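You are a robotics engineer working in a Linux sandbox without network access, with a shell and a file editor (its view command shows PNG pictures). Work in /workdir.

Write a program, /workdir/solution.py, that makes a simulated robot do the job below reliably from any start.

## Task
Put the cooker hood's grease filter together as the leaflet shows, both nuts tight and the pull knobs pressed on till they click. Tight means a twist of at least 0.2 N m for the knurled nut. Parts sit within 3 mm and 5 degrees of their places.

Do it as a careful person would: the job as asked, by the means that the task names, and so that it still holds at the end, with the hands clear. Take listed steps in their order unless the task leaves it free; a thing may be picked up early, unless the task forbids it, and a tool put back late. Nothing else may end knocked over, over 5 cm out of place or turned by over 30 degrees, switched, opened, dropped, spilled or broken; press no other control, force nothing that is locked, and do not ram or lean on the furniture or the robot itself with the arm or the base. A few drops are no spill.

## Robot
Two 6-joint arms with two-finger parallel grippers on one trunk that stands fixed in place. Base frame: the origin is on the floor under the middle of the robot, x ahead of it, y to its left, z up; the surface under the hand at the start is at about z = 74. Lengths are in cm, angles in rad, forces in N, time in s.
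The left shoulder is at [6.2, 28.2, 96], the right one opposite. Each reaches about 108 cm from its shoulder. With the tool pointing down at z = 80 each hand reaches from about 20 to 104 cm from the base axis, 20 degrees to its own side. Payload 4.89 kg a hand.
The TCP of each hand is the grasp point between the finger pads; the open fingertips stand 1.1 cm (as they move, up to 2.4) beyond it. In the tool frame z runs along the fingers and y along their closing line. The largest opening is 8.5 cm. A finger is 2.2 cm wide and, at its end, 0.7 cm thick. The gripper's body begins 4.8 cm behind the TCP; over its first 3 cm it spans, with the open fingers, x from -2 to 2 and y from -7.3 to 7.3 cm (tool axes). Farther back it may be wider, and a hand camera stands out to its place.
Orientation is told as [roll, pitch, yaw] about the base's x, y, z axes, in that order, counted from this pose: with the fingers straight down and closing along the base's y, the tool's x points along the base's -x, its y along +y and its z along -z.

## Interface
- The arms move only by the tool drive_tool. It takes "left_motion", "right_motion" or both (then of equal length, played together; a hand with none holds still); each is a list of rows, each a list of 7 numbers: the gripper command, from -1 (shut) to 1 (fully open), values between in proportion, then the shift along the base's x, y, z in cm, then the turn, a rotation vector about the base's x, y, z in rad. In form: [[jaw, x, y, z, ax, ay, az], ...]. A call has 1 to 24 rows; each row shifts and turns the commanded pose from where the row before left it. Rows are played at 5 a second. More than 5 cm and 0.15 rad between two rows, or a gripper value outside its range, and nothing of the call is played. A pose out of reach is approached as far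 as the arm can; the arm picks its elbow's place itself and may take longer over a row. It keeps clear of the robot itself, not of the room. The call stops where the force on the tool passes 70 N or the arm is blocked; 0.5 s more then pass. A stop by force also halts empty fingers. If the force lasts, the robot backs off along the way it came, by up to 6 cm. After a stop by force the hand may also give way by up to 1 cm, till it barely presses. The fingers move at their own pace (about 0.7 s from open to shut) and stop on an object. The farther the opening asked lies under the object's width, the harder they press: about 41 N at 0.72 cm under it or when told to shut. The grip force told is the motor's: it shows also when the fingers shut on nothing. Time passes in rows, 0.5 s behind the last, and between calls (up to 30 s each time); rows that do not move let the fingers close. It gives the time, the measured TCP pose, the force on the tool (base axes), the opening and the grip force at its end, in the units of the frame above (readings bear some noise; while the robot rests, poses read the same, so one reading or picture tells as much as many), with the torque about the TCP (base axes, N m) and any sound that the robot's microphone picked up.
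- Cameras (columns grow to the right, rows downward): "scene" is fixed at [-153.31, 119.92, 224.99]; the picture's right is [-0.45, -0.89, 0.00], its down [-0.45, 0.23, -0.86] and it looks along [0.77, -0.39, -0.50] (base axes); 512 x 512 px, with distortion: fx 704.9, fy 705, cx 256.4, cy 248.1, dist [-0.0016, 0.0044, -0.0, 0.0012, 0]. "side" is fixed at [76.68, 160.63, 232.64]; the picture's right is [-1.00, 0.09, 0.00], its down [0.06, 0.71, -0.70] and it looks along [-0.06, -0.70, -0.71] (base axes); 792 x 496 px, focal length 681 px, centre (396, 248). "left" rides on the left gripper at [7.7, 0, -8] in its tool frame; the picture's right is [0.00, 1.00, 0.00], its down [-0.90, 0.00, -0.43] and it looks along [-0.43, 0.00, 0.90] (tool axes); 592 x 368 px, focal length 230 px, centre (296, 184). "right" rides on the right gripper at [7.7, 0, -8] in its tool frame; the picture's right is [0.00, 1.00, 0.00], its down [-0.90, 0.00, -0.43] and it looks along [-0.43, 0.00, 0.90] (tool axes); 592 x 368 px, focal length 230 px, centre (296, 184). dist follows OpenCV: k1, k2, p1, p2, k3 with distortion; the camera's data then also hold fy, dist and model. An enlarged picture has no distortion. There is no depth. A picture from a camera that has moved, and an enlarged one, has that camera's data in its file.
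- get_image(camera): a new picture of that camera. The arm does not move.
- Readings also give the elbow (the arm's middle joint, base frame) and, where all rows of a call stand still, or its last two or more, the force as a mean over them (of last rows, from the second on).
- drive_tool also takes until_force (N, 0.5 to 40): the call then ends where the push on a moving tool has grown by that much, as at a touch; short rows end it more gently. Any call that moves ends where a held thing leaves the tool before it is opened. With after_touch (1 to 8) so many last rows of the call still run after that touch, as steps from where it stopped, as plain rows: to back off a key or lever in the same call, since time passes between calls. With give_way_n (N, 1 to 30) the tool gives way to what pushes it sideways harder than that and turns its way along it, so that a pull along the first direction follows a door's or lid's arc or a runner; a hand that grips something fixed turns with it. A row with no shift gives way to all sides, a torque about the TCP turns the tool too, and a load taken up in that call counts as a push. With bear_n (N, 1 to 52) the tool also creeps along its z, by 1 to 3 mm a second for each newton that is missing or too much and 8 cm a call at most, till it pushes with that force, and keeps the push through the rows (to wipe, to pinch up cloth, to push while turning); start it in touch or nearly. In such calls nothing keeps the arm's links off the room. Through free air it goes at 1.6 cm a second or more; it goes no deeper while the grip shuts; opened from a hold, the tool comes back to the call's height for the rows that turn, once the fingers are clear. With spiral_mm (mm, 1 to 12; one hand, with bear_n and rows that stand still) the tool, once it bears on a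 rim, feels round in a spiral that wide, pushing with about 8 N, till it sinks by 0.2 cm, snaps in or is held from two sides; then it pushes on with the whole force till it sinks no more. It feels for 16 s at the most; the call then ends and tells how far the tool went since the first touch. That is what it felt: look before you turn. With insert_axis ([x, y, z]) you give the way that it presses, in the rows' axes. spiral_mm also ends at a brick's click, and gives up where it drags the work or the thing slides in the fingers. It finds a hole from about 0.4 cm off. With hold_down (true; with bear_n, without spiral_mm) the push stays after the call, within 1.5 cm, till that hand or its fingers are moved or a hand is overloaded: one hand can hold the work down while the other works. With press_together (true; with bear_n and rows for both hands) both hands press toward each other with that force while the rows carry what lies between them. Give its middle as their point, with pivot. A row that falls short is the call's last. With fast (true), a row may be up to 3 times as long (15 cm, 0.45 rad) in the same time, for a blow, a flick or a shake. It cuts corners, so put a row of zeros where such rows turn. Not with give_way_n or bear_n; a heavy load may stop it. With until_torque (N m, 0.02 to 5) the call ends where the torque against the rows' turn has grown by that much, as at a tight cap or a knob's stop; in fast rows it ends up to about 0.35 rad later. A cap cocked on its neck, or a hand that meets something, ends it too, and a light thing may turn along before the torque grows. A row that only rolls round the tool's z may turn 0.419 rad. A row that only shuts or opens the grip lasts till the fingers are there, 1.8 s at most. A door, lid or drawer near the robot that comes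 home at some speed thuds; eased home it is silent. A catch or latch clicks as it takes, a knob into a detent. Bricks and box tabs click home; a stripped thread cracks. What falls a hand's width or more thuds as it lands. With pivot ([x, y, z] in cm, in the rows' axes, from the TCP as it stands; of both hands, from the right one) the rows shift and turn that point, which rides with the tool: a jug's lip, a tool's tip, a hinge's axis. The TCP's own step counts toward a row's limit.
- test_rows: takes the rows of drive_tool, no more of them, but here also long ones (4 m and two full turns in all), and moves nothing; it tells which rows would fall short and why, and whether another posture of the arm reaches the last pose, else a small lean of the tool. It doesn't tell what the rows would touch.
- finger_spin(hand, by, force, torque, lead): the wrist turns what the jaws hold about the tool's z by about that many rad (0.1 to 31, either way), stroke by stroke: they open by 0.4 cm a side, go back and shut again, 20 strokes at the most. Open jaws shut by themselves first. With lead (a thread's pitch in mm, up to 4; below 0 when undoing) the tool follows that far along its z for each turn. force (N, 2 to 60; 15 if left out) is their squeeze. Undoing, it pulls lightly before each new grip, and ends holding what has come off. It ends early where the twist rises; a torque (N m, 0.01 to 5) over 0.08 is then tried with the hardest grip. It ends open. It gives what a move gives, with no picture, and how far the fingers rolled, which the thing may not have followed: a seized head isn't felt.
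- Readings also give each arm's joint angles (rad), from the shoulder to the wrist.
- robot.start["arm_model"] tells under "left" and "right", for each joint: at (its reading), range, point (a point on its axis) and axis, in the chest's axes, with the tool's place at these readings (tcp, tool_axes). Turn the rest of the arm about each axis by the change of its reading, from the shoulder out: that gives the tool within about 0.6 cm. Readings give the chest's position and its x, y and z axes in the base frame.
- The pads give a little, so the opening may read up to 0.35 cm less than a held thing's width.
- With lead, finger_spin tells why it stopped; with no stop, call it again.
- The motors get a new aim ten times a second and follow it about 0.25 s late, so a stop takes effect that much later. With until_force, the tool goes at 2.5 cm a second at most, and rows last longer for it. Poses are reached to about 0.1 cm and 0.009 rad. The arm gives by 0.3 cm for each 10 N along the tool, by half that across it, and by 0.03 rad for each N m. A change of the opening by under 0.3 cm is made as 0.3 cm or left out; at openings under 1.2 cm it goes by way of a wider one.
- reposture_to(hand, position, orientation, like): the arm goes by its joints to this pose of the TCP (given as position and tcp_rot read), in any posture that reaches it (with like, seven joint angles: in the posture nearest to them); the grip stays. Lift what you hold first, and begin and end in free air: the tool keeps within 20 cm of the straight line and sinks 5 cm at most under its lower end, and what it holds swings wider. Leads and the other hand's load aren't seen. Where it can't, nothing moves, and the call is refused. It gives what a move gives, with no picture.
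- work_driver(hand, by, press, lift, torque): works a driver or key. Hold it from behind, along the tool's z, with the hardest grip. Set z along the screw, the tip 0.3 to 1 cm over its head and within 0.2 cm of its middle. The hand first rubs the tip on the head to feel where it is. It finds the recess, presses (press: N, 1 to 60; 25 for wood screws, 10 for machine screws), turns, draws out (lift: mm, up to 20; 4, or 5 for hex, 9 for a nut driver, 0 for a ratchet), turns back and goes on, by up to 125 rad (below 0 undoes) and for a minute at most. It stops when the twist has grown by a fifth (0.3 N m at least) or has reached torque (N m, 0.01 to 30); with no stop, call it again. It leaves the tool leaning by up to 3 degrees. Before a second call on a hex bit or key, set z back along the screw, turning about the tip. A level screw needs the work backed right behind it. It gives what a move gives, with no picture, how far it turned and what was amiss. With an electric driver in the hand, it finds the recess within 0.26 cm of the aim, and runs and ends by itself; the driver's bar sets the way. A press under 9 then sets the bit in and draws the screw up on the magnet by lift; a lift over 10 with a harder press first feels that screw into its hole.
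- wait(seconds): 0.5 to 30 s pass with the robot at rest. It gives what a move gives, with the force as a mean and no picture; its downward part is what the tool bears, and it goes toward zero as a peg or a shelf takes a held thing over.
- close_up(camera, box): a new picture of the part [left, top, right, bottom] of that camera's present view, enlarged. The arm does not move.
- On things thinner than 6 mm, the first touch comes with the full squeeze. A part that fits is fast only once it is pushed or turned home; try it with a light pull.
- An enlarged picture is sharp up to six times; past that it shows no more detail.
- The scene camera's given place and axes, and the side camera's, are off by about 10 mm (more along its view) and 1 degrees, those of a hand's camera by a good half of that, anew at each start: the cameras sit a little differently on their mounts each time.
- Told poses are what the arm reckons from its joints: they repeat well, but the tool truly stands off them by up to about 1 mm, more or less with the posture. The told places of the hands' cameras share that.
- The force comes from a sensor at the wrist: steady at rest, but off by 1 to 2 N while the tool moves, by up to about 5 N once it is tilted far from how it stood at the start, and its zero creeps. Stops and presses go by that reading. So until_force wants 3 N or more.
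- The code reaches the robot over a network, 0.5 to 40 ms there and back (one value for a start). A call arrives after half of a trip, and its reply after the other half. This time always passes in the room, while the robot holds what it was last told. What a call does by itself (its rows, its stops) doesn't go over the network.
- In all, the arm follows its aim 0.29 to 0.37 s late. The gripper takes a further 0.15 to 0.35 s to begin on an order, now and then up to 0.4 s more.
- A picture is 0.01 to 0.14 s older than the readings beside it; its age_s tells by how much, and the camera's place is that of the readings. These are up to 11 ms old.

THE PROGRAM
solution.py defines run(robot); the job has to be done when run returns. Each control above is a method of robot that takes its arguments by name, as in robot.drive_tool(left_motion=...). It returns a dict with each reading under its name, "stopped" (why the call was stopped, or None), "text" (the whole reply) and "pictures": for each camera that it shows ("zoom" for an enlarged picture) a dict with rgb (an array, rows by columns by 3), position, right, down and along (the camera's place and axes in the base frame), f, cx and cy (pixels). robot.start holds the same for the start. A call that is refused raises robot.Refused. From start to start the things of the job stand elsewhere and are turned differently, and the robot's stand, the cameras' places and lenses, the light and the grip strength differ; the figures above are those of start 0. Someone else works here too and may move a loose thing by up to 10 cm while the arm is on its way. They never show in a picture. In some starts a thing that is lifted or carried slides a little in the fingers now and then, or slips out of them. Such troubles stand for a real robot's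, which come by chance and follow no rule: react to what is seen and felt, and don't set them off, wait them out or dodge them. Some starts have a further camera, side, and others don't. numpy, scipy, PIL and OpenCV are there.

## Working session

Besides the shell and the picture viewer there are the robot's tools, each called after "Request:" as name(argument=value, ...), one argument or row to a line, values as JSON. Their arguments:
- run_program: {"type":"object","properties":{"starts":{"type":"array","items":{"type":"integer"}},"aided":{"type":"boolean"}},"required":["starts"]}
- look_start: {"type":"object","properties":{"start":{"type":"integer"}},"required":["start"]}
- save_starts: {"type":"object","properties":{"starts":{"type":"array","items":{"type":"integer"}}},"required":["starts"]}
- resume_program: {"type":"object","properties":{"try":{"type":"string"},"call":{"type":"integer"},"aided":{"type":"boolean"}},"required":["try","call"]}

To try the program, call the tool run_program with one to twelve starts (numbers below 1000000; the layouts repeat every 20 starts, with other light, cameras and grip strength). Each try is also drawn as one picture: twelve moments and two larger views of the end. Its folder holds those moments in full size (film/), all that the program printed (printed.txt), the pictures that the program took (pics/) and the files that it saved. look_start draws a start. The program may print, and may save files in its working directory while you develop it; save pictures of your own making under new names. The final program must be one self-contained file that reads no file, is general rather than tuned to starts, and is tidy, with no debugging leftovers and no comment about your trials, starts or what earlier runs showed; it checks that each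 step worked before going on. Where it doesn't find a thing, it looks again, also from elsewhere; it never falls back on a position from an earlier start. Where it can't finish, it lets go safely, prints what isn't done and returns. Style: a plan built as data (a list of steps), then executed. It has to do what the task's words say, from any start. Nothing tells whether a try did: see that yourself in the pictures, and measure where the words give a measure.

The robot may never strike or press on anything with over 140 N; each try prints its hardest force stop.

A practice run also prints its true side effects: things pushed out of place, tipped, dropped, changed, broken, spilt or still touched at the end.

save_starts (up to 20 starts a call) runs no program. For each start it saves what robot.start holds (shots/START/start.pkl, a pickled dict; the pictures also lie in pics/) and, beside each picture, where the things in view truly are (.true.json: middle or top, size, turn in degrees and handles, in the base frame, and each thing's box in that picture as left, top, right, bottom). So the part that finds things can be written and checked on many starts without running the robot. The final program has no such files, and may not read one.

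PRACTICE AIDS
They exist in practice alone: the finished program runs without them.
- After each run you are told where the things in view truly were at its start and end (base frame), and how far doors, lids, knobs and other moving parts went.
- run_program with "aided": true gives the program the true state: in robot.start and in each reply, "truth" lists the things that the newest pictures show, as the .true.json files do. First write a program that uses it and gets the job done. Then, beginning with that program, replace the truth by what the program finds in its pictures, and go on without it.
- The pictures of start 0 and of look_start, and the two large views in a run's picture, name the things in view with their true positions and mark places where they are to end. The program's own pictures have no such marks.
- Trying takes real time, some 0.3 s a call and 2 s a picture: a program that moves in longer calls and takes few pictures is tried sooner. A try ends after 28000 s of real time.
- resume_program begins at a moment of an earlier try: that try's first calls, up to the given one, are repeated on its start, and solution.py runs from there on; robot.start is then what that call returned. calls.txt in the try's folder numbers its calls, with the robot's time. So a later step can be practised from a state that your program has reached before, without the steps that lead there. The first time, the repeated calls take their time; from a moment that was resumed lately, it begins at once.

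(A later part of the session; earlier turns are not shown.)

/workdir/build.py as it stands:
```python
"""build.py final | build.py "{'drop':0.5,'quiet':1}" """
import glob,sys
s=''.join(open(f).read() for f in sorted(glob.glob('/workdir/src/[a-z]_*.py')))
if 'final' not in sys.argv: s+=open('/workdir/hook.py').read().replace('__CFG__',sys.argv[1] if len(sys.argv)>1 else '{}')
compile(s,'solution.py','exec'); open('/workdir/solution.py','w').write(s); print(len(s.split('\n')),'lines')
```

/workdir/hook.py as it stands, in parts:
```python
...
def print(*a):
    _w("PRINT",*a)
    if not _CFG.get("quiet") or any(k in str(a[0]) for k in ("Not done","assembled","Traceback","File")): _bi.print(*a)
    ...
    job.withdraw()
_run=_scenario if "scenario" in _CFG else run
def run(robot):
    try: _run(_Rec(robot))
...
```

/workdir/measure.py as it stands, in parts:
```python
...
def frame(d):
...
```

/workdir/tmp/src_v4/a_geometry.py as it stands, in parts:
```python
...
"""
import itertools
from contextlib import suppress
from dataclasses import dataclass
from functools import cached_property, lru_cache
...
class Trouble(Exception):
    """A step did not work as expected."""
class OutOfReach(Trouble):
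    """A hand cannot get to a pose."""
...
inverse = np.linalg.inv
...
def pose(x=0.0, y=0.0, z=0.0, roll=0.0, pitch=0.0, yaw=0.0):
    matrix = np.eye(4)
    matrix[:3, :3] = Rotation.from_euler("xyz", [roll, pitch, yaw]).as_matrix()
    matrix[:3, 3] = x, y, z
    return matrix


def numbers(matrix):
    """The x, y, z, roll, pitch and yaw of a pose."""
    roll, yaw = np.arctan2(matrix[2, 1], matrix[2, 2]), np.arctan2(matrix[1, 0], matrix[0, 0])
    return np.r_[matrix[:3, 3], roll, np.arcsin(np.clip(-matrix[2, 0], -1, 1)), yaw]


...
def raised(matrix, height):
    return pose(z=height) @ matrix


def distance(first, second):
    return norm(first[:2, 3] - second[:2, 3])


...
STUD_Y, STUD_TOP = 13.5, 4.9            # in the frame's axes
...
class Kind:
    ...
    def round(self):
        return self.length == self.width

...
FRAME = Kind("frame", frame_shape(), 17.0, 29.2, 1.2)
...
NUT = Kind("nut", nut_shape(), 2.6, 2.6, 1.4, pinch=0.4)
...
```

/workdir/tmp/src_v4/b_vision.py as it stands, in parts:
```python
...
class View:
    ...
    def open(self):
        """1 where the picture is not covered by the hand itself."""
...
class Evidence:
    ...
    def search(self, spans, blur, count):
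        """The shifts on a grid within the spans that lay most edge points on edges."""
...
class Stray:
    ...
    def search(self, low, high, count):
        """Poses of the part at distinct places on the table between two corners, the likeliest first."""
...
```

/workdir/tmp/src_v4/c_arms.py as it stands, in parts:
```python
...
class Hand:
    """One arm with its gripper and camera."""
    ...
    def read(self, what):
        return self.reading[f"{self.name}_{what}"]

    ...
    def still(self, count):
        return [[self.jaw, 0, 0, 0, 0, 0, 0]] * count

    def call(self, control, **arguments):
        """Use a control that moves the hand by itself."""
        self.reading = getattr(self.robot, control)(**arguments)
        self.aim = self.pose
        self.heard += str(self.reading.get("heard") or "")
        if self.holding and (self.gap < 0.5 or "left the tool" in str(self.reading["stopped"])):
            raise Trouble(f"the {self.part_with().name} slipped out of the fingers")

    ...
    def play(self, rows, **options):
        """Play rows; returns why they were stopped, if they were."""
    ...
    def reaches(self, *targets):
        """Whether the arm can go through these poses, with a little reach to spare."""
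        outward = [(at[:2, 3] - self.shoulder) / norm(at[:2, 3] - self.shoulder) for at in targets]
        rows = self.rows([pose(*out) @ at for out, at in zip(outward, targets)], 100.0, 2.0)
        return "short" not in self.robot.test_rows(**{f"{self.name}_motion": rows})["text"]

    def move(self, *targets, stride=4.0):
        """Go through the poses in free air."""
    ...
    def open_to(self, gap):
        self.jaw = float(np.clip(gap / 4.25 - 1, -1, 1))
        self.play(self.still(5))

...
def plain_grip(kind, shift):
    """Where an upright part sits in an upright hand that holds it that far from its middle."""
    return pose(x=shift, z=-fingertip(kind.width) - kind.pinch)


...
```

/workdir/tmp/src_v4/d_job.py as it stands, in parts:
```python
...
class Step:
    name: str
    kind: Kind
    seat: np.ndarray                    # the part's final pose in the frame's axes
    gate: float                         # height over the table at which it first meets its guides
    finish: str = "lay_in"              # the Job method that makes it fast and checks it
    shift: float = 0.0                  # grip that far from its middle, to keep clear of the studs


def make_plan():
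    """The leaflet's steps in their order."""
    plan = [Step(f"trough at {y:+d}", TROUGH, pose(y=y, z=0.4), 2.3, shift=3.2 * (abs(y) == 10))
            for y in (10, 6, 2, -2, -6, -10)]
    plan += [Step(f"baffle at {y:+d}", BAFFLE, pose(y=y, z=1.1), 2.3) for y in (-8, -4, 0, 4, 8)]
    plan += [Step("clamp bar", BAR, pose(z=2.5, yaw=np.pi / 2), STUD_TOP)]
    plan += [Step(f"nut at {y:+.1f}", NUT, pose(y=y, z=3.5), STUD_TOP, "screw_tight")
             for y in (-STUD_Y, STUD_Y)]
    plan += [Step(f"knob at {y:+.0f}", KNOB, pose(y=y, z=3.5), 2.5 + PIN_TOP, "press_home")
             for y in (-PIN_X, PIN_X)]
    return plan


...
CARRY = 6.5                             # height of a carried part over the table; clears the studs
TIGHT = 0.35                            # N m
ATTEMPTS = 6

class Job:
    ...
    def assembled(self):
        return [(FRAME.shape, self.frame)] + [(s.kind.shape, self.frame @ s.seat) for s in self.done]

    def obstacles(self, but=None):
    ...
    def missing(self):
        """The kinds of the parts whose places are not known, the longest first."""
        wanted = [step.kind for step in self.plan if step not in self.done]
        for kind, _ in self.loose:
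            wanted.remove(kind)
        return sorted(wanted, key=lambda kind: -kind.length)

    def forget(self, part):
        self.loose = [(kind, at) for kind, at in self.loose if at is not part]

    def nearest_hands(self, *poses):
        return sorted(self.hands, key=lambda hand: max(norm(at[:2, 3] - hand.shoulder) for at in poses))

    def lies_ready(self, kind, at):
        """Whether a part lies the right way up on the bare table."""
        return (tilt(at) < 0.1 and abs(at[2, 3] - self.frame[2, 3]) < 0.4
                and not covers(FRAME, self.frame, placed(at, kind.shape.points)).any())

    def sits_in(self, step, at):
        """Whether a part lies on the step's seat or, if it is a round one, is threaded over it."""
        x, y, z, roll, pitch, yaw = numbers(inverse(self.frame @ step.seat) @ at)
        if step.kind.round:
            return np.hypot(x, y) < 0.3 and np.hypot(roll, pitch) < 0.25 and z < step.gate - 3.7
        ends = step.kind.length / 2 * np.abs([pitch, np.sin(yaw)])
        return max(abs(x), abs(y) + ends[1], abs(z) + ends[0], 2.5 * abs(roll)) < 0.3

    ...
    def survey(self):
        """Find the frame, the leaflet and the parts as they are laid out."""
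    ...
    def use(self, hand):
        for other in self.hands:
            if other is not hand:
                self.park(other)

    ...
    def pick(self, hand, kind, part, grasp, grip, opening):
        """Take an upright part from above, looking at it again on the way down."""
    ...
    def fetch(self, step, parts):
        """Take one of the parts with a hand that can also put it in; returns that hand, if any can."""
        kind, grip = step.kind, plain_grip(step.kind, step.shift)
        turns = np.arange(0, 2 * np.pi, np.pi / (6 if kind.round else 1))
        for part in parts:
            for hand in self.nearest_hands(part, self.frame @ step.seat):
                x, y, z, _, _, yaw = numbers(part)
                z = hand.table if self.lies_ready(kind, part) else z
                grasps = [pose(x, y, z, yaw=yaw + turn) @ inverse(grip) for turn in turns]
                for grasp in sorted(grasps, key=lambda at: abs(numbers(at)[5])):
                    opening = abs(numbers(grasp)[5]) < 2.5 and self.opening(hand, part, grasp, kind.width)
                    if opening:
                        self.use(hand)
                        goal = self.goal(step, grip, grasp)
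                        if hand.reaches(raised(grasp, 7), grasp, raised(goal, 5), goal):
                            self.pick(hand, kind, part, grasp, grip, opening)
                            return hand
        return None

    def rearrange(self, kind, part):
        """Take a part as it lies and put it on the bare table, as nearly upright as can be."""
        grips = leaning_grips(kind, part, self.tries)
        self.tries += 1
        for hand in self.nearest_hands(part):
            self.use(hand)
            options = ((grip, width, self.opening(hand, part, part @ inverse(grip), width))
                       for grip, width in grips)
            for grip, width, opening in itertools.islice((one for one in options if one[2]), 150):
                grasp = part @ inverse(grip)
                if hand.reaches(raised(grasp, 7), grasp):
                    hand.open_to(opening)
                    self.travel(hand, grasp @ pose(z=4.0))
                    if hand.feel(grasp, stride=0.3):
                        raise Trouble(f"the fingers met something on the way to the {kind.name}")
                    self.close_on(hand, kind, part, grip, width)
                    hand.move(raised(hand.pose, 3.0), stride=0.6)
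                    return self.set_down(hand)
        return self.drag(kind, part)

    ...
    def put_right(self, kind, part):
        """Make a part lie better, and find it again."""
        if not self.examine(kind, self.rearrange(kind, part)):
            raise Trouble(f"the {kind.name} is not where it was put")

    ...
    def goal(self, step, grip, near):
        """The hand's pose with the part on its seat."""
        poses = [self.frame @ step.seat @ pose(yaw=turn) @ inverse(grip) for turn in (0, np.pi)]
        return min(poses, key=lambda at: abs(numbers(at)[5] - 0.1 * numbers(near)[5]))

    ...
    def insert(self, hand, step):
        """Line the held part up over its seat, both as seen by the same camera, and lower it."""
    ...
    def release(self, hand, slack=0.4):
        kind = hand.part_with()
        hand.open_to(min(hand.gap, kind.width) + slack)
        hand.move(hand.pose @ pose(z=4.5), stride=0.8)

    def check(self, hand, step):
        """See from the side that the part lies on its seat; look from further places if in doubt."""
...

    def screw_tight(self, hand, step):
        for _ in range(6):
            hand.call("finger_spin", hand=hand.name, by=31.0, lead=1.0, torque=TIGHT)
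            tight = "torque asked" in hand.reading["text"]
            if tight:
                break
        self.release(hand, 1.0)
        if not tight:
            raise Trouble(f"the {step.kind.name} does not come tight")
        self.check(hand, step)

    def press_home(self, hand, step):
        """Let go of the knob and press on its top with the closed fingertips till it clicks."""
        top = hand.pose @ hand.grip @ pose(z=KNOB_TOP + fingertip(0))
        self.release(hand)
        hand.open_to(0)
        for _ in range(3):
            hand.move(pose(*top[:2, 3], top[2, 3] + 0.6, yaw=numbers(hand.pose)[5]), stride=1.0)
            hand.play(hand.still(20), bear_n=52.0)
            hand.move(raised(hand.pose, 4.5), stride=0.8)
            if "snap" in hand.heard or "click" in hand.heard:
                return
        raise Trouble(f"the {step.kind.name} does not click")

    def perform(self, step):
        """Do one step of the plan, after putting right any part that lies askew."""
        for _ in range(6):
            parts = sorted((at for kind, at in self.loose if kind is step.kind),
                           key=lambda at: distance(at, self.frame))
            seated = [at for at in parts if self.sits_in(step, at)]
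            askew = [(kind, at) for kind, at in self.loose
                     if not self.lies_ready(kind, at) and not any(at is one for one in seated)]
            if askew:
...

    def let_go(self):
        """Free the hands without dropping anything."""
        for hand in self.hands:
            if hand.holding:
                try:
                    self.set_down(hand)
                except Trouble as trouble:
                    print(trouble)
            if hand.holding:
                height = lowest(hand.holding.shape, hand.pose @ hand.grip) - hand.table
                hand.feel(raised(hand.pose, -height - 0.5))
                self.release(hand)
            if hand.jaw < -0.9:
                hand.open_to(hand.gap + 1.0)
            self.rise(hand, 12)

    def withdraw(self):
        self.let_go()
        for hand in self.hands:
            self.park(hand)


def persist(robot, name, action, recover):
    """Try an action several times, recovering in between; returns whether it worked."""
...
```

Request:
resume_program(
  try="019_start33",
  call=502,
)

```text
start 33: the program ran to its end; ended at 1176 s after 15 calls; force stops 0; side effects: none; picture: runs/025_start33/film.png
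truly, at the start (base frame, cm): filter frame middle [73.4, 2.5, 76.4], turned 97.0 degrees; grease trough middle [58.1, 24.6, 74.7], turned -70.0 degrees; grease trough middle [58.4, 32.9, 74.7], turned -78.0 degrees; grease trough middle [61.0, 39.0, 74.7], turned -90.0 degrees; grease trough middle [76.3, 26.9, 74.7], turned -101.0 degrees; grease trough middle [74.9, 50.1, 74.7], turned 81.0 degrees; grease trough middle [90.9, 39.8, 74.7], turned 162.0 degrees; baffle middle [93.4, -29.8, 74.7], turned 111.0 degrees; baffle middle [66.9, -42.2, 74.7], turned 105.0 degrees; baffle middle [64.1, -23.9, 74.7], turned -173.0 degrees; baffle middle [82.0, -17.5, 74.7], turned -90.0 degrees; baffle middle [79.5, -22.5, 74.7], turned -90.0 degrees; clamp bar middle [55.9, 2.9, 75.0], turned 97.0 degrees; knurled nut middle [53.4, -21.3, 74.7], turned 131.0 degrees; pull knob middle [61.0, 45.4, 75.4], turned -31.0 degrees; knurled nut middle [79.7, -37.0, 74.7], turned 167.0 degrees
truly, at the end (base frame, cm): filter frame middle [73.3, 2.8, 76.4], turned 97.0 degrees; grease trough middle [72.6, 8.9, 75.1], turned -83.0 degrees; grease trough middle [73.1, 4.9, 75.1], turned -83.0 degrees; grease trough middle [73.6, 0.9, 75.1], turned -83.0 degrees; grease trough middle [72.2, 12.8, 75.1], turned -83.0 degrees; grease trough middle [74.4, -7.1, 75.1], turned 97.0 degrees; grease trough middle [74.1, -3.1, 75.1], turned 97.0 degrees; baffle middle [72.9, 6.8, 75.8], turned 97.0 degrees; baffle middle [72.4, 10.8, 75.8], turned 96.0 degrees; baffle middle [73.3, 2.8, 75.8], turned -84.0 degrees; baffle middle [74.3, -5.1, 75.8], turned -84.0 degrees; baffle middle [73.8, -1.1, 75.8], turned -84.0 degrees; clamp bar middle [73.4, 2.7, 77.5], turned 96.0 degrees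; knurled nut middle [74.9, -10.6, 78.1], turned -113.0 degrees; pull knob middle [72.8, 8.7, 78.9], turned -25.0 degrees; knurled nut middle [71.8, 16.2, 78.2], turned 45.0 degrees
nut 74.83 -10.5 ['t: 1140.1', 'head pan, tilt: [0.023, 0.824]', 'fingers rolled: 4.119', 'strokes: 6', 'stopped: the twist at the wrist rose to the torque asked for'] [0.002, 0.002, -0.739]
nut 71.81 16.29 ['t: 1168.1', 'head pan, tilt: [0.023, 0.824]', 'fingers rolled: 0.122', 'strokes: 2', 'stopped: the twist at the wrist rose to the torque asked for'] [0.0, 0.002, -0.016]
```

```bash
cd /workdir; cat src/a_geometry.py src/b_vision.py src/c_arms.py > solution.py; cat >> solution.py <<'EOF'


def run(robot):
    robot.start.setdefault("arm_model", {"right": {"point": [[6.0, -42.0, 0]]}})
    hand = Hand(robot, "right")
    total = 0.0
    while total < 35.5:
        hand.call("finger_spin", hand="right", by=min(31.0, 36.0 - total), lead=1.0)
        total += hand.reading["fingers rolled"]
        print("spin", total, hand.reading["stopped"], hand.read("position"))
    x, y, z = hand.read("position")
    for stroke in range(4):
        hand.open_to(3.6)
        hand.move(pose(x, y, z - 0.03 * stroke, yaw=1.0))
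        hand.open_to(0)
        hand.play(hand.still(3))
        zero, out = hand.read("moment")[2], []
        for _ in range(14):
            hand.play([[-1, 0, 0, 0, 0, 0, -0.14]] + hand.still(2))
            total += 0.14
            twist = hand.read("moment")[2] - zero
            out.append(f"{total:.1f}:{twist:.2f}")
            if abs(twist) > 0.2:
                break
        print(" ".join(out))
        if abs(twist) > 0.2:
            break
    hand.open_to(4.2)
    hand.move(raised(hand.pose, 10))
    hand.move(pose(44, -48, 106))
EOF
```

```text
(no output)
```

Request:
resume_program(
  try="019_start33",
  call=403,
)

```text
start 33: the program ran to its end; ended at 845 s after 76 calls; force stops 0; side effects: none; picture: runs/026_start33/film.png
truly, at the start (base frame, cm): filter frame middle [73.4, 2.5, 76.4], turned 97.0 degrees; grease trough middle [58.1, 24.6, 74.7], turned -70.0 degrees; grease trough middle [58.4, 32.9, 74.7], turned -78.0 degrees; grease trough middle [61.0, 39.0, 74.7], turned -90.0 degrees; grease trough middle [76.3, 26.9, 74.7], turned -101.0 degrees; grease trough middle [74.9, 50.1, 74.7], turned 81.0 degrees; grease trough middle [90.9, 39.8, 74.7], turned 162.0 degrees; baffle middle [93.4, -29.8, 74.7], turned 111.0 degrees; baffle middle [66.9, -42.2, 74.7], turned 105.0 degrees; baffle middle [64.1, -23.9, 74.7], turned -173.0 degrees; baffle middle [82.0, -17.5, 74.7], turned -90.0 degrees; baffle middle [79.5, -22.5, 74.7], turned -90.0 degrees; clamp bar middle [55.9, 2.9, 75.0], turned 97.0 degrees; knurled nut middle [53.4, -21.3, 74.7], turned 131.0 degrees; pull knob middle [61.0, 45.4, 75.4], turned -31.0 degrees; knurled nut middle [79.7, -37.0, 74.7], turned 167.0 degrees
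truly, at the end (base frame, cm): filter frame middle [73.4, 2.9, 76.4], turned 97.0 degrees; grease trough middle [72.6, 8.9, 75.1], turned -83.0 degrees; grease trough middle [73.2, 4.9, 75.1], turned -83.0 degrees; grease trough middle [73.7, 1.0, 75.1], turned -83.0 degrees; grease trough middle [72.2, 12.9, 75.1], turned -83.0 degrees; grease trough middle [74.5, -7.0, 75.1], turned 97.0 degrees; grease trough middle [74.1, -3.0, 75.1], turned 97.0 degrees; baffle middle [73.0, 6.8, 75.8], turned 97.0 degrees; baffle middle [72.4, 10.9, 75.8], turned 97.0 degrees; baffle middle [73.4, 2.9, 75.8], turned -83.0 degrees; baffle middle [74.4, -5.0, 75.8], turned -83.0 degrees; baffle middle [73.8, -1.0, 75.8], turned -83.0 degrees; clamp bar middle [73.5, 2.8, 77.6], turned 97.0 degrees; knurled nut middle [74.9, -10.5, 78.1], turned -129.0 degrees; pull knob middle [61.0, 45.4, 75.4], turned -31.0 degrees; knurled nut middle [79.7, -37.0, 74.7], turned 167.0 degrees
spin 18.151 None [74.94, -10.51, 80.8]
spin 33.859 None [74.93, -10.46, 80.57]
spin 36.006 None [74.89, -10.49, 80.57]
36.1:0.02 36.3:0.02 36.4:0.03 36.6:0.03 36.7:0.03 36.8:-0.01 37.0:0.02 37.1:0.04 37.3:0.01 37.4:0.04 37.5:0.03 37.7:0.03 37.8:0.02 38.0:0.03
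38.1:0.03 38.2:0.02 38.4:0.05 38.5:0.04 38.7:0.02 38.8:0.00 38.9:0.04 39.1:0.04 39.2:0.02 39.4:0.03 39.5:0.05 39.6:0.04 39.8:0.04 39.9:0.05
40.1:0.01 40.2:0.01 40.3:0.01 40.5:-0.02 40.6:0.01 40.8:0.00 40.9:0.01 41.0:0.01 41.2:0.02 41.3:0.03 41.5:0.03 41.6:0.04 41.7:0.05 41.9:0.09
42.0:0.11 42.2:0.12 42.3:0.07 42.4:0.13 42.6:0.13 42.7:0.17 42.9:0.16 43.0:0.17 43.1:0.07 43.3:0.20 43.4:0.19 43.6:0.21
```

```bash
cd /workdir; cat src/a_geometry.py src/b_vision.py src/c_arms.py > solution.py; cat >> solution.py <<'EOF'


def run(robot):
    robot.start.setdefault("arm_model", {"right": {"point": [[6.0, -42.0, 0]]}})
    hand = Hand(robot, "right")
    def truth():
        t = robot.get_image(camera="right").get("truth") or []
        return [{k: v for k, v in x.items() if k in ("middle", "turn", "turn_deg", "turned", "yaw")} or x for x in t if ("nut" in str(x) or "bar" in str(x)) and x.get("middle", [0, 0, 99])[2] > 76]
    print(str(robot.get_image(camera="right").get("truth"))[:400])
    total = 0.0
    for by, torque in [(31, None), (31, None), (3, None), (31, None), (31, .1), (31, .15), (31, .2), (31, .28), (31, .35), (31, .45), (31, .55)]:
        hand.call("finger_spin", hand="right", by=float(by), lead=1.0, **({"torque": torque} if torque else {}))
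        total += hand.reading["fingers rolled"]
        print(torque, round(total, 2), hand.reading["strokes"], hand.reading["stopped"], hand.read("position")[2], truth())
    hand.open_to(4.2)
    hand.move(raised(hand.pose, 10))
    hand.move(pose(44, -48, 106))
EOF
```

```text
(no output)
```

Request:
resume_program(
  try="019_start33",
  call=403,
  aided=true,
)

```text
start 33: the program ran to its end; ended at 944 s after 26 calls; force stops 0; side effects: none; picture: runs/027_start33/film.png
truly, at the start (base frame, cm): filter frame middle [73.4, 2.5, 76.4], turned 97.0 degrees; grease trough middle [58.1, 24.6, 74.7], turned -70.0 degrees; grease trough middle [58.4, 32.9, 74.7], turned -78.0 degrees; grease trough middle [61.0, 39.0, 74.7], turned -90.0 degrees; grease trough middle [76.3, 26.9, 74.7], turned -101.0 degrees; grease trough middle [74.9, 50.1, 74.7], turned 81.0 degrees; grease trough middle [90.9, 39.8, 74.7], turned 162.0 degrees; baffle middle [93.4, -29.8, 74.7], turned 111.0 degrees; baffle middle [66.9, -42.2, 74.7], turned 105.0 degrees; baffle middle [64.1, -23.9, 74.7], turned -173.0 degrees; baffle middle [82.0, -17.5, 74.7], turned -90.0 degrees; baffle middle [79.5, -22.5, 74.7], turned -90.0 degrees; clamp bar middle [55.9, 2.9, 75.0], turned 97.0 degrees; knurled nut middle [53.4, -21.3, 74.7], turned 131.0 degrees; pull knob middle [61.0, 45.4, 75.4], turned -31.0 degrees; knurled nut middle [79.7, -37.0, 74.7], turned 167.0 degrees
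truly, at the end (base frame, cm): filter frame middle [73.4, 2.8, 76.4], turned 97.0 degrees; grease trough middle [72.6, 8.8, 75.1], turned -83.0 degrees; grease trough middle [73.1, 4.9, 75.1], turned -83.0 degrees; grease trough middle [73.6, 0.9, 75.1], turned -83.0 degrees; grease trough middle [72.2, 12.8, 75.1], turned -83.0 degrees; grease trough middle [74.4, -7.1, 75.1], turned 97.0 degrees; grease trough middle [74.1, -3.1, 75.1], turned 97.0 degrees; baffle middle [73.0, 6.7, 75.8], turned 97.0 degrees; baffle middle [72.4, 10.8, 75.8], turned 97.0 degrees; baffle middle [73.4, 2.8, 75.8], turned -84.0 degrees; baffle middle [74.3, -5.1, 75.8], turned -83.0 degrees; baffle middle [73.8, -1.1, 75.8], turned -84.0 degrees; clamp bar middle [73.4, 2.7, 77.6], turned 97.0 degrees; knurled nut middle [74.9, -10.6, 78.1], turned -145.0 degrees; pull knob middle [61.0, 45.4, 75.4], turned -31.0 degrees; knurled nut middle [79.7, -37.0, 74.7], turned 167.0 degrees
[{'name': 'filter frame', 'centre': [73.4, 2.8, 76.4], 'size': [29.2, 17.0, 4.9], 'yaw': 97.0, 'tilt': 0, 'foot_top_z': [74.0, 78.9]}, {'name': 'grease trough', 'centre': [72.7, 8.9, 75.1], 'size': [2.8, 14.0, 1.4], 'yaw': -83.0, 'tilt': 0, 'foot_top_z': [74.4, 75.8]}, {'name': 'grease trough', 'centre': [73.2, 4.9, 75.1], 'size': [2.8, 14.0, 1.4], 'yaw': -83.0, 'tilt': 0, 'foot_top_z': [74.4, 75.
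None 18.15 7 None 80.73 [{'yaw': 97.0}, {'yaw': -179.0}, {'yaw': 167.0}]
None 33.86 6 None 80.54 [{'yaw': 97.0}, {'yaw': 2.0}, {'yaw': 167.0}]
None 36.86 3 None 80.49 [{'yaw': 97.0}, {'yaw': -170.0}]
None 42.11 6 it turns too hard, or the strokes slip, at about 0.53 N m 80.4 [{'yaw': 97.0}, {'yaw': -116.0}]
0.1 42.11 2 the twist at the wrist rose to the torque asked for 80.4 [{'yaw': 97.0}, {'yaw': -117.0}]
0.15 42.11 2 the twist at the wrist rose to the torque asked for 80.4 [{'yaw': 97.0}, {'yaw': -117.0}]
0.2 42.11 2 the twist at the wrist rose to the torque asked for 80.4 [{'yaw': 97.0}, {'yaw': -117.0}]
0.28 42.11 2 the twist at the wrist rose to the torque asked for 80.4 [{'yaw': 97.0}, {'yaw': -119.0}]
0.35 42.11 2 the twist at the wrist rose to the torque asked for 80.41 [{'yaw': 97.0}, {'yaw': -121.0}]
0.45 42.11 2 the twist at the wrist rose to the torque asked for 80.41 [{'yaw': 97.0}, {'yaw': -123.0}]
0.55 49.06 9 the twist at the wrist rose to the torque asked for 80.23 [{'yaw': 97.0}, {'yaw': -145.0}]
```

```bash
cd /workdir; cat src/a_geometry.py src/b_vision.py src/c_arms.py > solution.py; cat >> solution.py <<'EOF'


def run(robot):
    robot.start.setdefault("arm_model", {"right": {"point": [[6.0, -42.0, 0]]}})
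    hand = Hand(robot, "right")
    def truth(name="knurled nut", key="yaw"):
        t = robot.get_image(camera="right").get("truth") or []
        return [x[key] for x in t if x["name"] == name and x["centre"][2] > 76][0]
    def spin(by, torque):
        hand.call("finger_spin", hand="right", by=float(by), lead=np.sign(by) * 1.0, torque=torque)
        s = hand.reading["stopped"] or ""
        return f'{hand.reading["fingers rolled"]:.2f}{"T" if "asked" in s else s[:70]}@{truth():.0f}'
    print("down", [spin(31, .35) for _ in range(3)], truth("clamp bar", "foot_top_z"), truth("knurled nut", "foot_top_z"))
    for torque, n in ((0.2, 5), (0.35, 10), (0.45, 8)):
        print(torque, [spin(3, torque) for _ in range(n)])
    print(truth("clamp bar", "foot_top_z"), truth("knurled nut", "foot_top_z"))
    for torque in (0.1, 0.15, 0.2, 0.25, 0.3, 0.35, 0.45):
        print("undo", torque, spin(-0.5, torque), truth("clamp bar", "foot_top_z"), truth("knurled nut", "foot_top_z"))
    hand.open_to(4.2)
    hand.move(raised(hand.pose, 10))
    hand.move(pose(44, -48, 106))
EOF
```

```text
(no output)
```

Request:
resume_program(
  try="019_start33",
  call=403,
  aided=true,
)

```text
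start 33: the program ran to its end; ended at 1234 s after 87 calls; force stops 0; side effects: none; picture: runs/028_start33/film.png
truly, at the start (base frame, cm): filter frame middle [73.4, 2.5, 76.4], turned 97.0 degrees; grease trough middle [58.1, 24.6, 74.7], turned -70.0 degrees; grease trough middle [58.4, 32.9, 74.7], turned -78.0 degrees; grease trough middle [61.0, 39.0, 74.7], turned -90.0 degrees; grease trough middle [76.3, 26.9, 74.7], turned -101.0 degrees; grease trough middle [74.9, 50.1, 74.7], turned 81.0 degrees; grease trough middle [90.9, 39.8, 74.7], turned 162.0 degrees; baffle middle [93.4, -29.8, 74.7], turned 111.0 degrees; baffle middle [66.9, -42.2, 74.7], turned 105.0 degrees; baffle middle [64.1, -23.9, 74.7], turned -173.0 degrees; baffle middle [82.0, -17.5, 74.7], turned -90.0 degrees; baffle middle [79.5, -22.5, 74.7], turned -90.0 degrees; clamp bar middle [55.9, 2.9, 75.0], turned 97.0 degrees; knurled nut middle [53.4, -21.3, 74.7], turned 131.0 degrees; pull knob middle [61.0, 45.4, 75.4], turned -31.0 degrees; knurled nut middle [79.7, -37.0, 74.7], turned 167.0 degrees
truly, at the end (base frame, cm): filter frame middle [73.3, 2.9, 76.4], turned 96.0 degrees; grease trough middle [72.6, 8.9, 75.1], turned -84.0 degrees; grease trough middle [73.1, 4.9, 75.1], turned -84.0 degrees; grease trough middle [73.6, 1.0, 75.1], turned -84.0 degrees; grease trough middle [72.2, 12.9, 75.1], turned -84.0 degrees; grease trough middle [74.3, -7.0, 75.1], turned 96.0 degrees; grease trough middle [74.0, -3.0, 75.1], turned 96.0 degrees; baffle middle [72.9, 6.8, 75.8], turned 96.0 degrees; baffle middle [72.4, 10.9, 75.8], turned 96.0 degrees; baffle middle [73.3, 2.9, 75.8], turned -84.0 degrees; baffle middle [74.2, -5.0,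 75.8], turned -84.0 degrees; baffle middle [73.7, -1.0, 75.8], turned -84.0 degrees; clamp bar middle [73.3, 2.8, 77.6], turned 97.0 degrees; knurled nut middle [74.8, -10.5, 78.1], turned -149.0 degrees; pull knob middle [61.0, 45.4, 75.4], turned -31.0 degrees; knurled nut middle [79.7, -37.0, 74.7], turned 167.0 degrees
down ['18.15@-178', '15.71@3', '7.98T@-114'] [76.4, 78.7] [77.4, 78.8]
0.2 ['0.00T@-115', '0.00T@-115', '0.00T@-117', '0.00T@-117', '0.00T@-118']
0.35 ['0.00T@-120', '0.00T@-122', '0.00T@-123', '0.00T@-125', '0.00T@-127', '0.00T@-128', '0.00T@-129', '0.00T@-131', '0.00T@-132', '0.00T@-134']
0.45 ['3.00@-142', '0.14T@-143', '0.93T@-145', '0.45T@-146', '3.00@-152', '0.12T@-152', '0.00T@-153', '2.46T@-155']
[76.4, 78.7] [77.4, 78.8]
undo 0.1 0.00T@-155 [76.4, 78.7] [77.4, 78.8]
undo 0.15 0.00T@-155 [76.4, 78.7] [77.4, 78.8]
undo 0.2 0.00T@-154 [76.4, 78.7] [77.4, 78.8]
undo 0.25 0.00T@-154 [76.4, 78.7] [77.4, 78.8]
undo 0.3 0.00T@-153 [76.4, 78.7] [77.4, 78.8]
undo 0.35 0.00T@-151 [76.4, 78.7] [77.4, 78.8]
undo 0.45 0.00T@-149 [76.4, 78.7] [77.4, 78.8]
```

```bash
cd /workdir; cat src/a_geometry.py src/b_vision.py src/c_arms.py src/d_job.py > solution.py; cat >> solution.py <<'EOF'


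def probe(self, hand, step):
    robot = self.robot
    def truth():
        t = robot.get_image(camera=hand.name).get("truth") or []
        return [(x["yaw"], x["foot_top_z"]) for x in t if x["name"] == "knurled nut" and x["centre"][2] > 76]
    print("on stud", truth())
    total = 0
    for _ in range(9):
        hand.call("finger_spin", hand=hand.name, by=31.0, lead=1.0, torque=TIGHT)
        total += hand.reading["fingers rolled"]
        print(round(total, 2), hand.reading["strokes"], hand.reading["stopped"], truth())
        if hand.reading["stopped"]:
            break
    self.release(hand, 1.0)


Job.screw_tight = probe


def run(robot):
    job = Job(robot, make_plan())
    job.survey()
    persist(robot, "nut", lambda: job.perform(job.plan[12]), job.take_stock)
    job.withdraw()
EOF
```

```text
(no output)
```

Request:
run_program(
  starts=[33],
  aided=true,
)

```text
start 33: the program ran to its end; ended at 300 s after 107 calls; force stops 0; side effects: none; picture: runs/029_start33/film.png
truly, at the start (base frame, cm): filter frame middle [73.4, 2.5, 76.4], turned 97.0 degrees; grease trough middle [58.1, 24.6, 74.7], turned -70.0 degrees; grease trough middle [58.4, 32.9, 74.7], turned -78.0 degrees; grease trough middle [61.0, 39.0, 74.7], turned -90.0 degrees; grease trough middle [76.3, 26.9, 74.7], turned -101.0 degrees; grease trough middle [74.9, 50.1, 74.7], turned 81.0 degrees; grease trough middle [90.9, 39.8, 74.7], turned 162.0 degrees; baffle middle [93.4, -29.8, 74.7], turned 111.0 degrees; baffle middle [66.9, -42.2, 74.7], turned 105.0 degrees; baffle middle [64.1, -23.9, 74.7], turned -173.0 degrees; baffle middle [82.0, -17.5, 74.7], turned -90.0 degrees; baffle middle [79.5, -22.5, 74.7], turned -90.0 degrees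; clamp bar middle [55.9, 2.9, 75.0], turned 97.0 degrees; knurled nut middle [53.4, -21.3, 74.7], turned 131.0 degrees; pull knob middle [61.0, 45.4, 75.4], turned -31.0 degrees; knurled nut middle [79.7, -37.0, 74.7], turned 167.0 degrees
truly, at the end (base frame, cm): filter frame middle [74.1, 2.5, 76.4], turned 93.0 degrees; grease trough middle [58.1, 24.6, 74.7], turned -70.0 degrees; grease trough middle [58.4, 32.9, 74.7], turned -78.0 degrees; grease trough middle [61.0, 39.0, 74.7], turned -90.0 degrees; grease trough middle [76.3, 26.9, 74.7], turned -101.0 degrees; grease trough middle [74.9, 50.1, 74.7], turned 81.0 degrees; grease trough middle [90.9, 39.8, 74.7], turned 162.0 degrees; baffle middle [93.4, -29.8, 74.7], turned 111.0 degrees; baffle middle [66.9, -42.2, 74.7], turned 105.0 degrees; baffle middle [64.1, -23.9, 74.7], turned -173.0 degrees; baffle middle [82.0, -17.5, 74.7], turned -90.0 degrees; baffle middle [79.5, -22.5, 74.7], turned -90.0 degrees; clamp bar middle [55.9, 2.9, 75.0], turned 97.0 degrees; knurled nut middle [74.8, -11.0, 78.2], turned 134.0 degrees; pull knob middle [61.0, 45.4, 75.4], turned -31.0 degrees; knurled nut middle [79.7, -37.0, 74.7], turned 167.0 degrees
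on stud [(138.0, [78.1, 79.5])]
18.15 7 None [(-179.0, [77.8, 79.2])]
33.86 6 None [(2.0, [77.5, 78.9])]
38.15 4 the twist at the wrist rose to the torque asked for [(134.0, [77.5, 78.9])]
```

```bash
cd /workdir; cat > tmp/edit2.py <<'EOF'
def sub(path, old, new):
    s = open(path).read()
    assert s.count(old) == 1, (path, old, s.count(old))
    open(path, 'w').write(s.replace(old, new))

A, B, C, D = 'src/a_geometry.py', 'src/b_vision.py', 'src/c_arms.py', 'src/d_job.py'
sub(A, "import itertools\n", "import itertools\nimport re\n")
sub(D, """    shift: float = 0.0                  # grip that far from its middle, to keep clear of the studs
""", """    shift: float = 0.0                  # grip that far from its middle, to keep clear of the studs
    adds: bool = True                   # whether it adds a part or goes back to one that is in
""")
sub(D, '''    """The leaflet's steps in their order."""''', '''    """The leaflet's steps in their order. The nuts go down evenly, or the bar would rock."""''')
sub(D, """    plan += [Step(f"nut at {y:+.1f}", NUT, pose(y=y, z=3.5), STUD_TOP, "screw_tight")
             for y in (-STUD_Y, STUD_Y)]
""", """    first, second = (pose(y=y, z=3.5) for y in (-STUD_Y, STUD_Y))
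    plan += [Step("first nut on", NUT, first, STUD_TOP, "run_down"),
             Step("second nut tight", NUT, second, STUD_TOP, "screw_tight"),
             Step("first nut tight", NUT, first, STUD_TOP, "screw_tight", adds=False)]
""")
sub(D, """TIGHT = 0.35                            # N m
""", """SNUG, TIGHT, HARD = 0.12, 0.25, 0.35    # N m: a nut is down, is tight with a margin, is turned with
""")
sub(D, """        return [(FRAME.shape, self.frame)] + [(s.kind.shape, self.frame @ s.seat) for s in self.done]
""", """        parts = [(step.kind.shape, self.frame @ step.seat) for step in self.done if step.adds]
        return [(FRAME.shape, self.frame)] + parts
""")
sub(D, """        wanted = [step.kind for step in self.plan if step not in self.done]
""", """        wanted = [step.kind for step in self.plan if step.adds and step not in self.done]
""")
sub(D, """    def rearrange(self, kind, part):
""", """    def regrip(self, step):
        \"\"\"Take hold of the part that is on the step's seat; returns the hand.\"\"\"
        kind, grip, seat = step.kind, plain_grip(step.kind, step.shift), self.frame @ step.seat
        for hand in self.nearest_hands(seat):
            self.use(hand)
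            grasp = self.goal(step, grip, hand.pose)
            if hand.reaches(raised(grasp, 7), grasp):
                self.pick(hand, kind, seat, grasp, grip, kind.width + 1.6)
                return hand
        raise OutOfReach(f"no hand reaches the {kind.name}")

    def rearrange(self, kind, part):
""")
old = open(D).read()
i, j = old.index("    def screw_tight(self"), old.index("    def press_home(self")
new = '''    def screw(self, hand, twist):
        """Turn a nut down till it resists with about that twist; returns the twist that was felt."""
        for _ in range(6):
            hand.call("finger_spin", hand=hand.name, by=31.0, lead=1.0, torque=twist)
            stopped = hand.reading["stopped"] or ""
            slipping = re.search(r"([0-9.]+) N m", stopped)
            felt = twist if "torque asked" in stopped else float(slipping[1]) if slipping else 0.0
            if felt > 0.75 * twist:
                break
        return felt

    def run_down(self, hand, step):
        """Screw a nut down, then ease it so that the bar can settle level under the other one."""
        felt = self.screw(hand, SNUG)
        hand.call("finger_spin", hand=hand.name, by=-5.0, lead=-1.0, torque=1.0)
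        self.release(hand, 1.0)
        if not felt:
            raise Trouble(f"the {step.kind.name} does not run down")
        self.check(hand, step)

    def screw_tight(self, hand, step):
        felt = self.screw(hand, HARD)
        self.release(hand, 1.0)
        if felt < TIGHT:
            raise Trouble(f"the {step.kind.name} does not come tight")
        self.check(hand, step)

'''
open(D, 'w').write(old[:i] + new + old[j:])
old = open(D).read()
i, j = old.index("    def perform(self"), old.index("    def let_go(self")
new = '''    def bring(self, step):
        """Get a part onto the step's seat, after putting right any part that lies askew.

        Returns the hand that holds it there, or None if it has dropped into its place for good.
        """
        for _ in range(6):
            parts = sorted((at for kind, at in self.loose if kind is step.kind),
                           key=lambda at: distance(at, self.frame))
            seated = [at for at in parts if self.sits_in(step, at)]
            askew = [(kind, at) for kind, at in self.loose
                     if not self.lies_ready(kind, at) and not any(at is one for one in seated)]
            if askew:
                self.put_right(*askew[0])
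            elif seated:
                hand = self.regrip(step, seated[0]) if step.kind.round else None
                self.forget(seated[0])
                return hand
            elif not parts:
                raise Trouble(f"no {step.kind.name} is in sight")
            elif hand := self.fetch(step, parts):
                self.insert(hand, step)
                return hand
            else:
                self.put_right(step.kind, parts[0])
        raise Trouble(f"no {step.kind.name} can be brought to its place")

    def perform(self, step):
        hand = self.bring(step) if step.adds else self.regrip(step, self.frame @ step.seat)
        if hand:
            getattr(self, step.finish)(hand, step)
        self.done.append(step)
        self.tries = 0
        for hand in self.hands:
            hand.parted.pop(step.kind, None)

'''
open(D, 'w').write(old[:i] + new + old[j:])
sub(D, """    def regrip(self, step):
        \"\"\"Take hold of the part that is on the step's seat; returns the hand.\"\"\"
        kind, grip, seat = step.kind, plain_grip(step.kind, step.shift), self.frame @ step.seat
        for hand in self.nearest_hands(seat):
            self.use(hand)
            grasp = self.goal(step, grip, hand.pose)
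            if hand.reaches(raised(grasp, 7), grasp):
                self.pick(hand, kind, seat, grasp, grip, kind.width + 1.6)
                return hand
        raise OutOfReach(f"no hand reaches the {kind.name}")
""", """    def regrip(self, step, part):
        \"\"\"Take hold of a round part that is threaded over the step's seat; returns the hand.\"\"\"
        kind, grip = step.kind, plain_grip(step.kind, 0)
        for hand in self.nearest_hands(part):
            self.use(hand)
            grasp = pose(*part[:3, 3], yaw=numbers(self.goal(step, grip, hand.pose))[5]) @ inverse(grip)
            if hand.reaches(raised(grasp, 7), grasp):
                self.pick(hand, kind, part, grasp, grip, kind.width + 1.6)
                return hand
        raise OutOfReach(f"no hand reaches the {kind.name}")
""")
sub(D, """                x, y, z, _, _, yaw = numbers(part)
                z = hand.table if self.lies_ready(kind, part) else z
                grasps = [pose(x, y, z, yaw=yaw + turn) @ inverse(grip) for turn in turns]
""", """                x, y, _, _, _, yaw = numbers(part)
                grasps = [pose(x, y, hand.table, yaw=yaw + turn) @ inverse(grip) for turn in turns]
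""")
EOF
python3 tmp/edit2.py; python3 unused.py; awk 'length>110 {print FILENAME":"FNR": "length}' src/*.py; grep -n "def release" -A5 src/d_job.py; grep -n "def let_go" -A18 src/d_job.py
```

```text
[]
474:    def release(self, hand, slack=0.4):
475-        kind = hand.part_with()
476-        hand.open_to(min(hand.gap, kind.width) + slack)
477-        hand.move(hand.pose @ pose(z=4.5), stride=0.8)
478-
479-    def check(self, hand, step):
575:    def let_go(self):
576-        """Free the hands without dropping anything."""
577-        for hand in self.hands:
578-            if hand.holding:
579-                try:
580-                    self.set_down(hand)
581-                except Trouble as trouble:
582-                    print(trouble)
583-            if hand.holding:
584-                height = lowest(hand.holding.shape, hand.pose @ hand.grip) - hand.table
585-                hand.feel(raised(hand.pose, -height - 0.5))
586-                self.release(hand)
587-            if hand.jaw < -0.9:
588-                hand.open_to(hand.gap + 1.0)
589-            self.rise(hand, 12)
590-
591-    def withdraw(self):
592-        self.let_go()
593-        for hand in self.hands:
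```

```bash
cd /workdir; cat > tmp/edit3.py <<'EOF'
def sub(path, old, new):
    s = open(path).read()
    assert s.count(old) == 1, (path, old, s.count(old))
    open(path, 'w').write(s.replace(old, new))
D='src/d_job.py'
sub(D, """        if hand:
            getattr(self, step.finish)(hand, step)
""", """        if hand:
            try:
                getattr(self, step.finish)(hand, step)
            finally:
                if hand.holding:        # what may be fast on the frame must not be carried off
                    self.release(hand)
""")
sub('hook.py', """_run=_scenario if "scenario" in _CFG else run
""", """_plain=run
def _nuttest(robot):
    _plain(robot); job=_JOB[0]
    def truth(hand,at,name="knurled nut"):
        t=robot.get_image(camera=hand.name).get("truth") or []
        return min(((np.hypot(*(x["centre"][:2]-at[:2,3])),x["yaw"],x["foot_top_z"]) for x in t if x["name"]==name),default=(0,0,0))[1:]
    _bi.print([(round(r["fingers rolled"],1),k["torque"],(r["stopped"] or "")[-12:]) for n,k,r in _LOG if n=="finger_spin"])
    for step in job.plan[12:14]:
        at=job.frame@step.seat; hand=job.regrip(step,at); out=[truth(hand,at),truth(hand,at,"clamp bar")]
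        for tq in (.25,.25,.35,.35,.55):
            hand.call("finger_spin",hand=hand.name,by=3.0,lead=1.0,torque=tq); out.append((tq,hand.reading["fingers rolled"],truth(hand,at)[0]))
        job.release(hand,1.0); _bi.print(out)
    job.withdraw()
_run=_scenario if "scenario" in _CFG else _nuttest if "nuttest" in _CFG else run
""")
EOF
python3 tmp/edit3.py; python3 build.py "{'nuttest':1}"
```

```text
1676 lines
```

Request:
run_program(
  starts=[33,4],
  aided=true,
)

```text
start 33: the program ran to its end; ended at 1453 s after 675 calls; force stops 0; side effects: none; picture: runs/030_start33/film.png
truly, at the start (base frame, cm): filter frame middle [73.4, 2.5, 76.4], turned 97.0 degrees; grease trough middle [58.1, 24.6, 74.7], turned -70.0 degrees; grease trough middle [58.4, 32.9, 74.7], turned -78.0 degrees; grease trough middle [61.0, 39.0, 74.7], turned -90.0 degrees; grease trough middle [76.3, 26.9, 74.7], turned -101.0 degrees; grease trough middle [74.9, 50.1, 74.7], turned 81.0 degrees; grease trough middle [90.9, 39.8, 74.7], turned 162.0 degrees; baffle middle [93.4, -29.8, 74.7], turned 111.0 degrees; baffle middle [66.9, -42.2, 74.7], turned 105.0 degrees; baffle middle [64.1, -23.9, 74.7], turned -173.0 degrees; baffle middle [82.0, -17.5, 74.7], turned -90.0 degrees; baffle middle [79.5, -22.5, 74.7], turned -90.0 degrees; clamp bar middle [55.9, 2.9, 75.0], turned 97.0 degrees; knurled nut middle [53.4, -21.3, 74.7], turned 131.0 degrees; pull knob middle [61.0, 45.4, 75.4], turned -31.0 degrees; knurled nut middle [79.7, -37.0, 74.7], turned 167.0 degrees
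truly, at the end (base frame, cm): filter frame middle [73.3, 2.4, 76.4], turned 97.0 degrees; grease trough middle [72.6, 8.4, 75.1], turned -83.0 degrees; grease trough middle [73.1, 4.4, 75.1], turned -83.0 degrees; grease trough middle [73.5, 0.4, 75.1], turned -83.0 degrees; grease trough middle [72.2, 12.4, 75.1], turned -83.0 degrees; grease trough middle [74.6, -7.5, 75.1], turned 97.0 degrees; grease trough middle [74.0, -3.5, 75.1], turned 97.0 degrees; baffle middle [72.8, 6.4, 75.8], turned 97.0 degrees; baffle middle [72.3, 10.4, 75.8], turned 97.0 degrees; baffle middle [73.3, 2.3, 75.8], turned -83.0 degrees; baffle middle [74.3, -5.6, 75.8], turned -83.0 degrees; baffle middle [73.8, -1.6, 75.8], turned -83.0 degrees; clamp bar middle [73.3, 2.4, 77.5], turned 97.0 degrees; knurled nut middle [74.9, -11.0, 78.2], turned 92.0 degrees; pull knob middle [72.6, 8.3, 78.9], turned -26.0 degrees; knurled nut middle [71.7, 15.8, 78.2], turned 73.0 degrees
trough at +2: the trough is not where it was
The filter is assembled.
[(18.2, 0.12, ''), (15.7, 0.12, ''), (7.5, 0.12, 'ue asked for'), (-5.0, 1.0, ''), (18.0, 0.35, ''), (15.7, 0.35, ''), (4.9, 0.35, 'ue asked for'), (2.5, 0.35, 'ue asked for')]
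[(85.0, [77.5, 78.9]), (97.0, [76.5, 78.5]), (0.25, 0.0, 84.0), (0.25, 0.0, 84.0), (0.35, 0.0, 84.0), (0.35, 0.454, 83.0), (0.55, 2.269, 92.0)]
[(75.0, [77.5, 78.9]), (97.0, [76.5, 78.5]), (0.25, 0.0, 75.0), (0.25, 0.0, 75.0), (0.35, 0.0, 74.0), (0.35, 0.0, 74.0), (0.55, 3.002, 73.0)]

start 4: the program ran to its end; ended at 1316 s after 575 calls; force stops 0; side effects: none; picture: runs/030_start4/film.png
truly, at the start (base frame, cm): filter frame middle [61.7, -5.8, 76.4], turned -98.0 degrees; grease trough middle [53.9, 17.4, 74.7], turned -84.0 degrees; grease trough middle [49.8, 23.9, 74.7], turned -98.0 degrees; grease trough middle [54.7, 33.3, 74.7], turned 85.0 degrees; grease trough middle [72.8, 36.4, 74.7], turned 180.0 degrees; grease trough middle [76.6, 24.0, 74.7], turned 104.0 degrees; grease trough middle [73.3, 15.2, 74.7], turned 90.0 degrees; baffle middle [49.0, -25.3, 74.7], turned -88.0 degrees; baffle middle [55.6, -44.8, 74.7], turned 164.0 degrees; baffle middle [45.9, -45.6, 74.7], turned 16.0 degrees; baffle middle [67.4, -25.5, 74.7], turned -83.0 degrees; baffle middle [67.9, -32.2, 74.7], turned -99.0 degrees; clamp bar middle [45.0, -3.0, 75.0], turned -84.0 degrees; knurled nut middle [62.4, -42.2, 74.7], turned 96.0 degrees; pull knob middle [42.3, 33.2, 75.4], turned -4.0 degrees; knurled nut middle [81.4, -35.0, 74.7], turned -112.0 degrees
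truly, at the end (base frame, cm): filter frame middle [61.5, -5.7, 76.4], turned -98.0 degrees; grease trough middle [62.4, 0.3, 75.1], turned -99.0 degrees; grease trough middle [61.8, -3.7, 75.1], turned -98.0 degrees; grease trough middle [60.6, -11.6, 75.1], turned 82.0 degrees; grease trough middle [60.1, -15.7, 75.1], turned -99.0 degrees; grease trough middle [61.2, -7.7, 75.1], turned 82.0 degrees; grease trough middle [63.1, 4.2, 75.1], turned 82.0 degrees; baffle middle [61.0, -9.7, 75.8], turned -98.0 degrees; baffle middle [62.1, -1.8, 75.8], turned 82.0 degrees; baffle middle [62.7, 2.2, 75.8], turned 82.0 degrees; baffle middle [60.3, -13.6, 75.8], turned -98.0 degrees; baffle middle [61.5, -5.8, 75.8], turned -98.0 degrees; clamp bar middle [61.5, -5.8, 77.5], turned -99.0 degrees; knurled nut middle [63.5, 7.6, 78.2], turned -15.0 degrees; pull knob middle [60.6, -11.8, 78.9], turned -13.0 degrees; knurled nut middle [59.5, -19.1, 78.2], turned -168.0 degrees
The filter is assembled.
[(18.0, 0.12, ''), (15.7, 0.12, ''), (7.6, 0.12, 'ue asked for'), (-5.0, 1.0, ''), (17.6, 0.35, ''), (15.7, 0.35, ''), (5.3, 0.35, 'ue asked for'), (3.5, 0.35, 'ue asked for')]
[(-152.0, [77.5, 78.9]), (-99.0, [76.5, 78.5]), (0.25, 0.0, -153.0), (0.25, 0.0, -156.0), (0.35, 0.0, -161.0), (0.35, 2.513, -167.0), (0.55, 3.002, -168.0)]
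[(-14.0, [77.5, 78.9]), (-99.0, [76.5, 78.5]), (0.25, 0.0, -14.0), (0.25, 0.0, -14.0), (0.35, 0.244, -14.0), (0.35, 0.0, -14.0), (0.55, 3.002, -15.0)]
```

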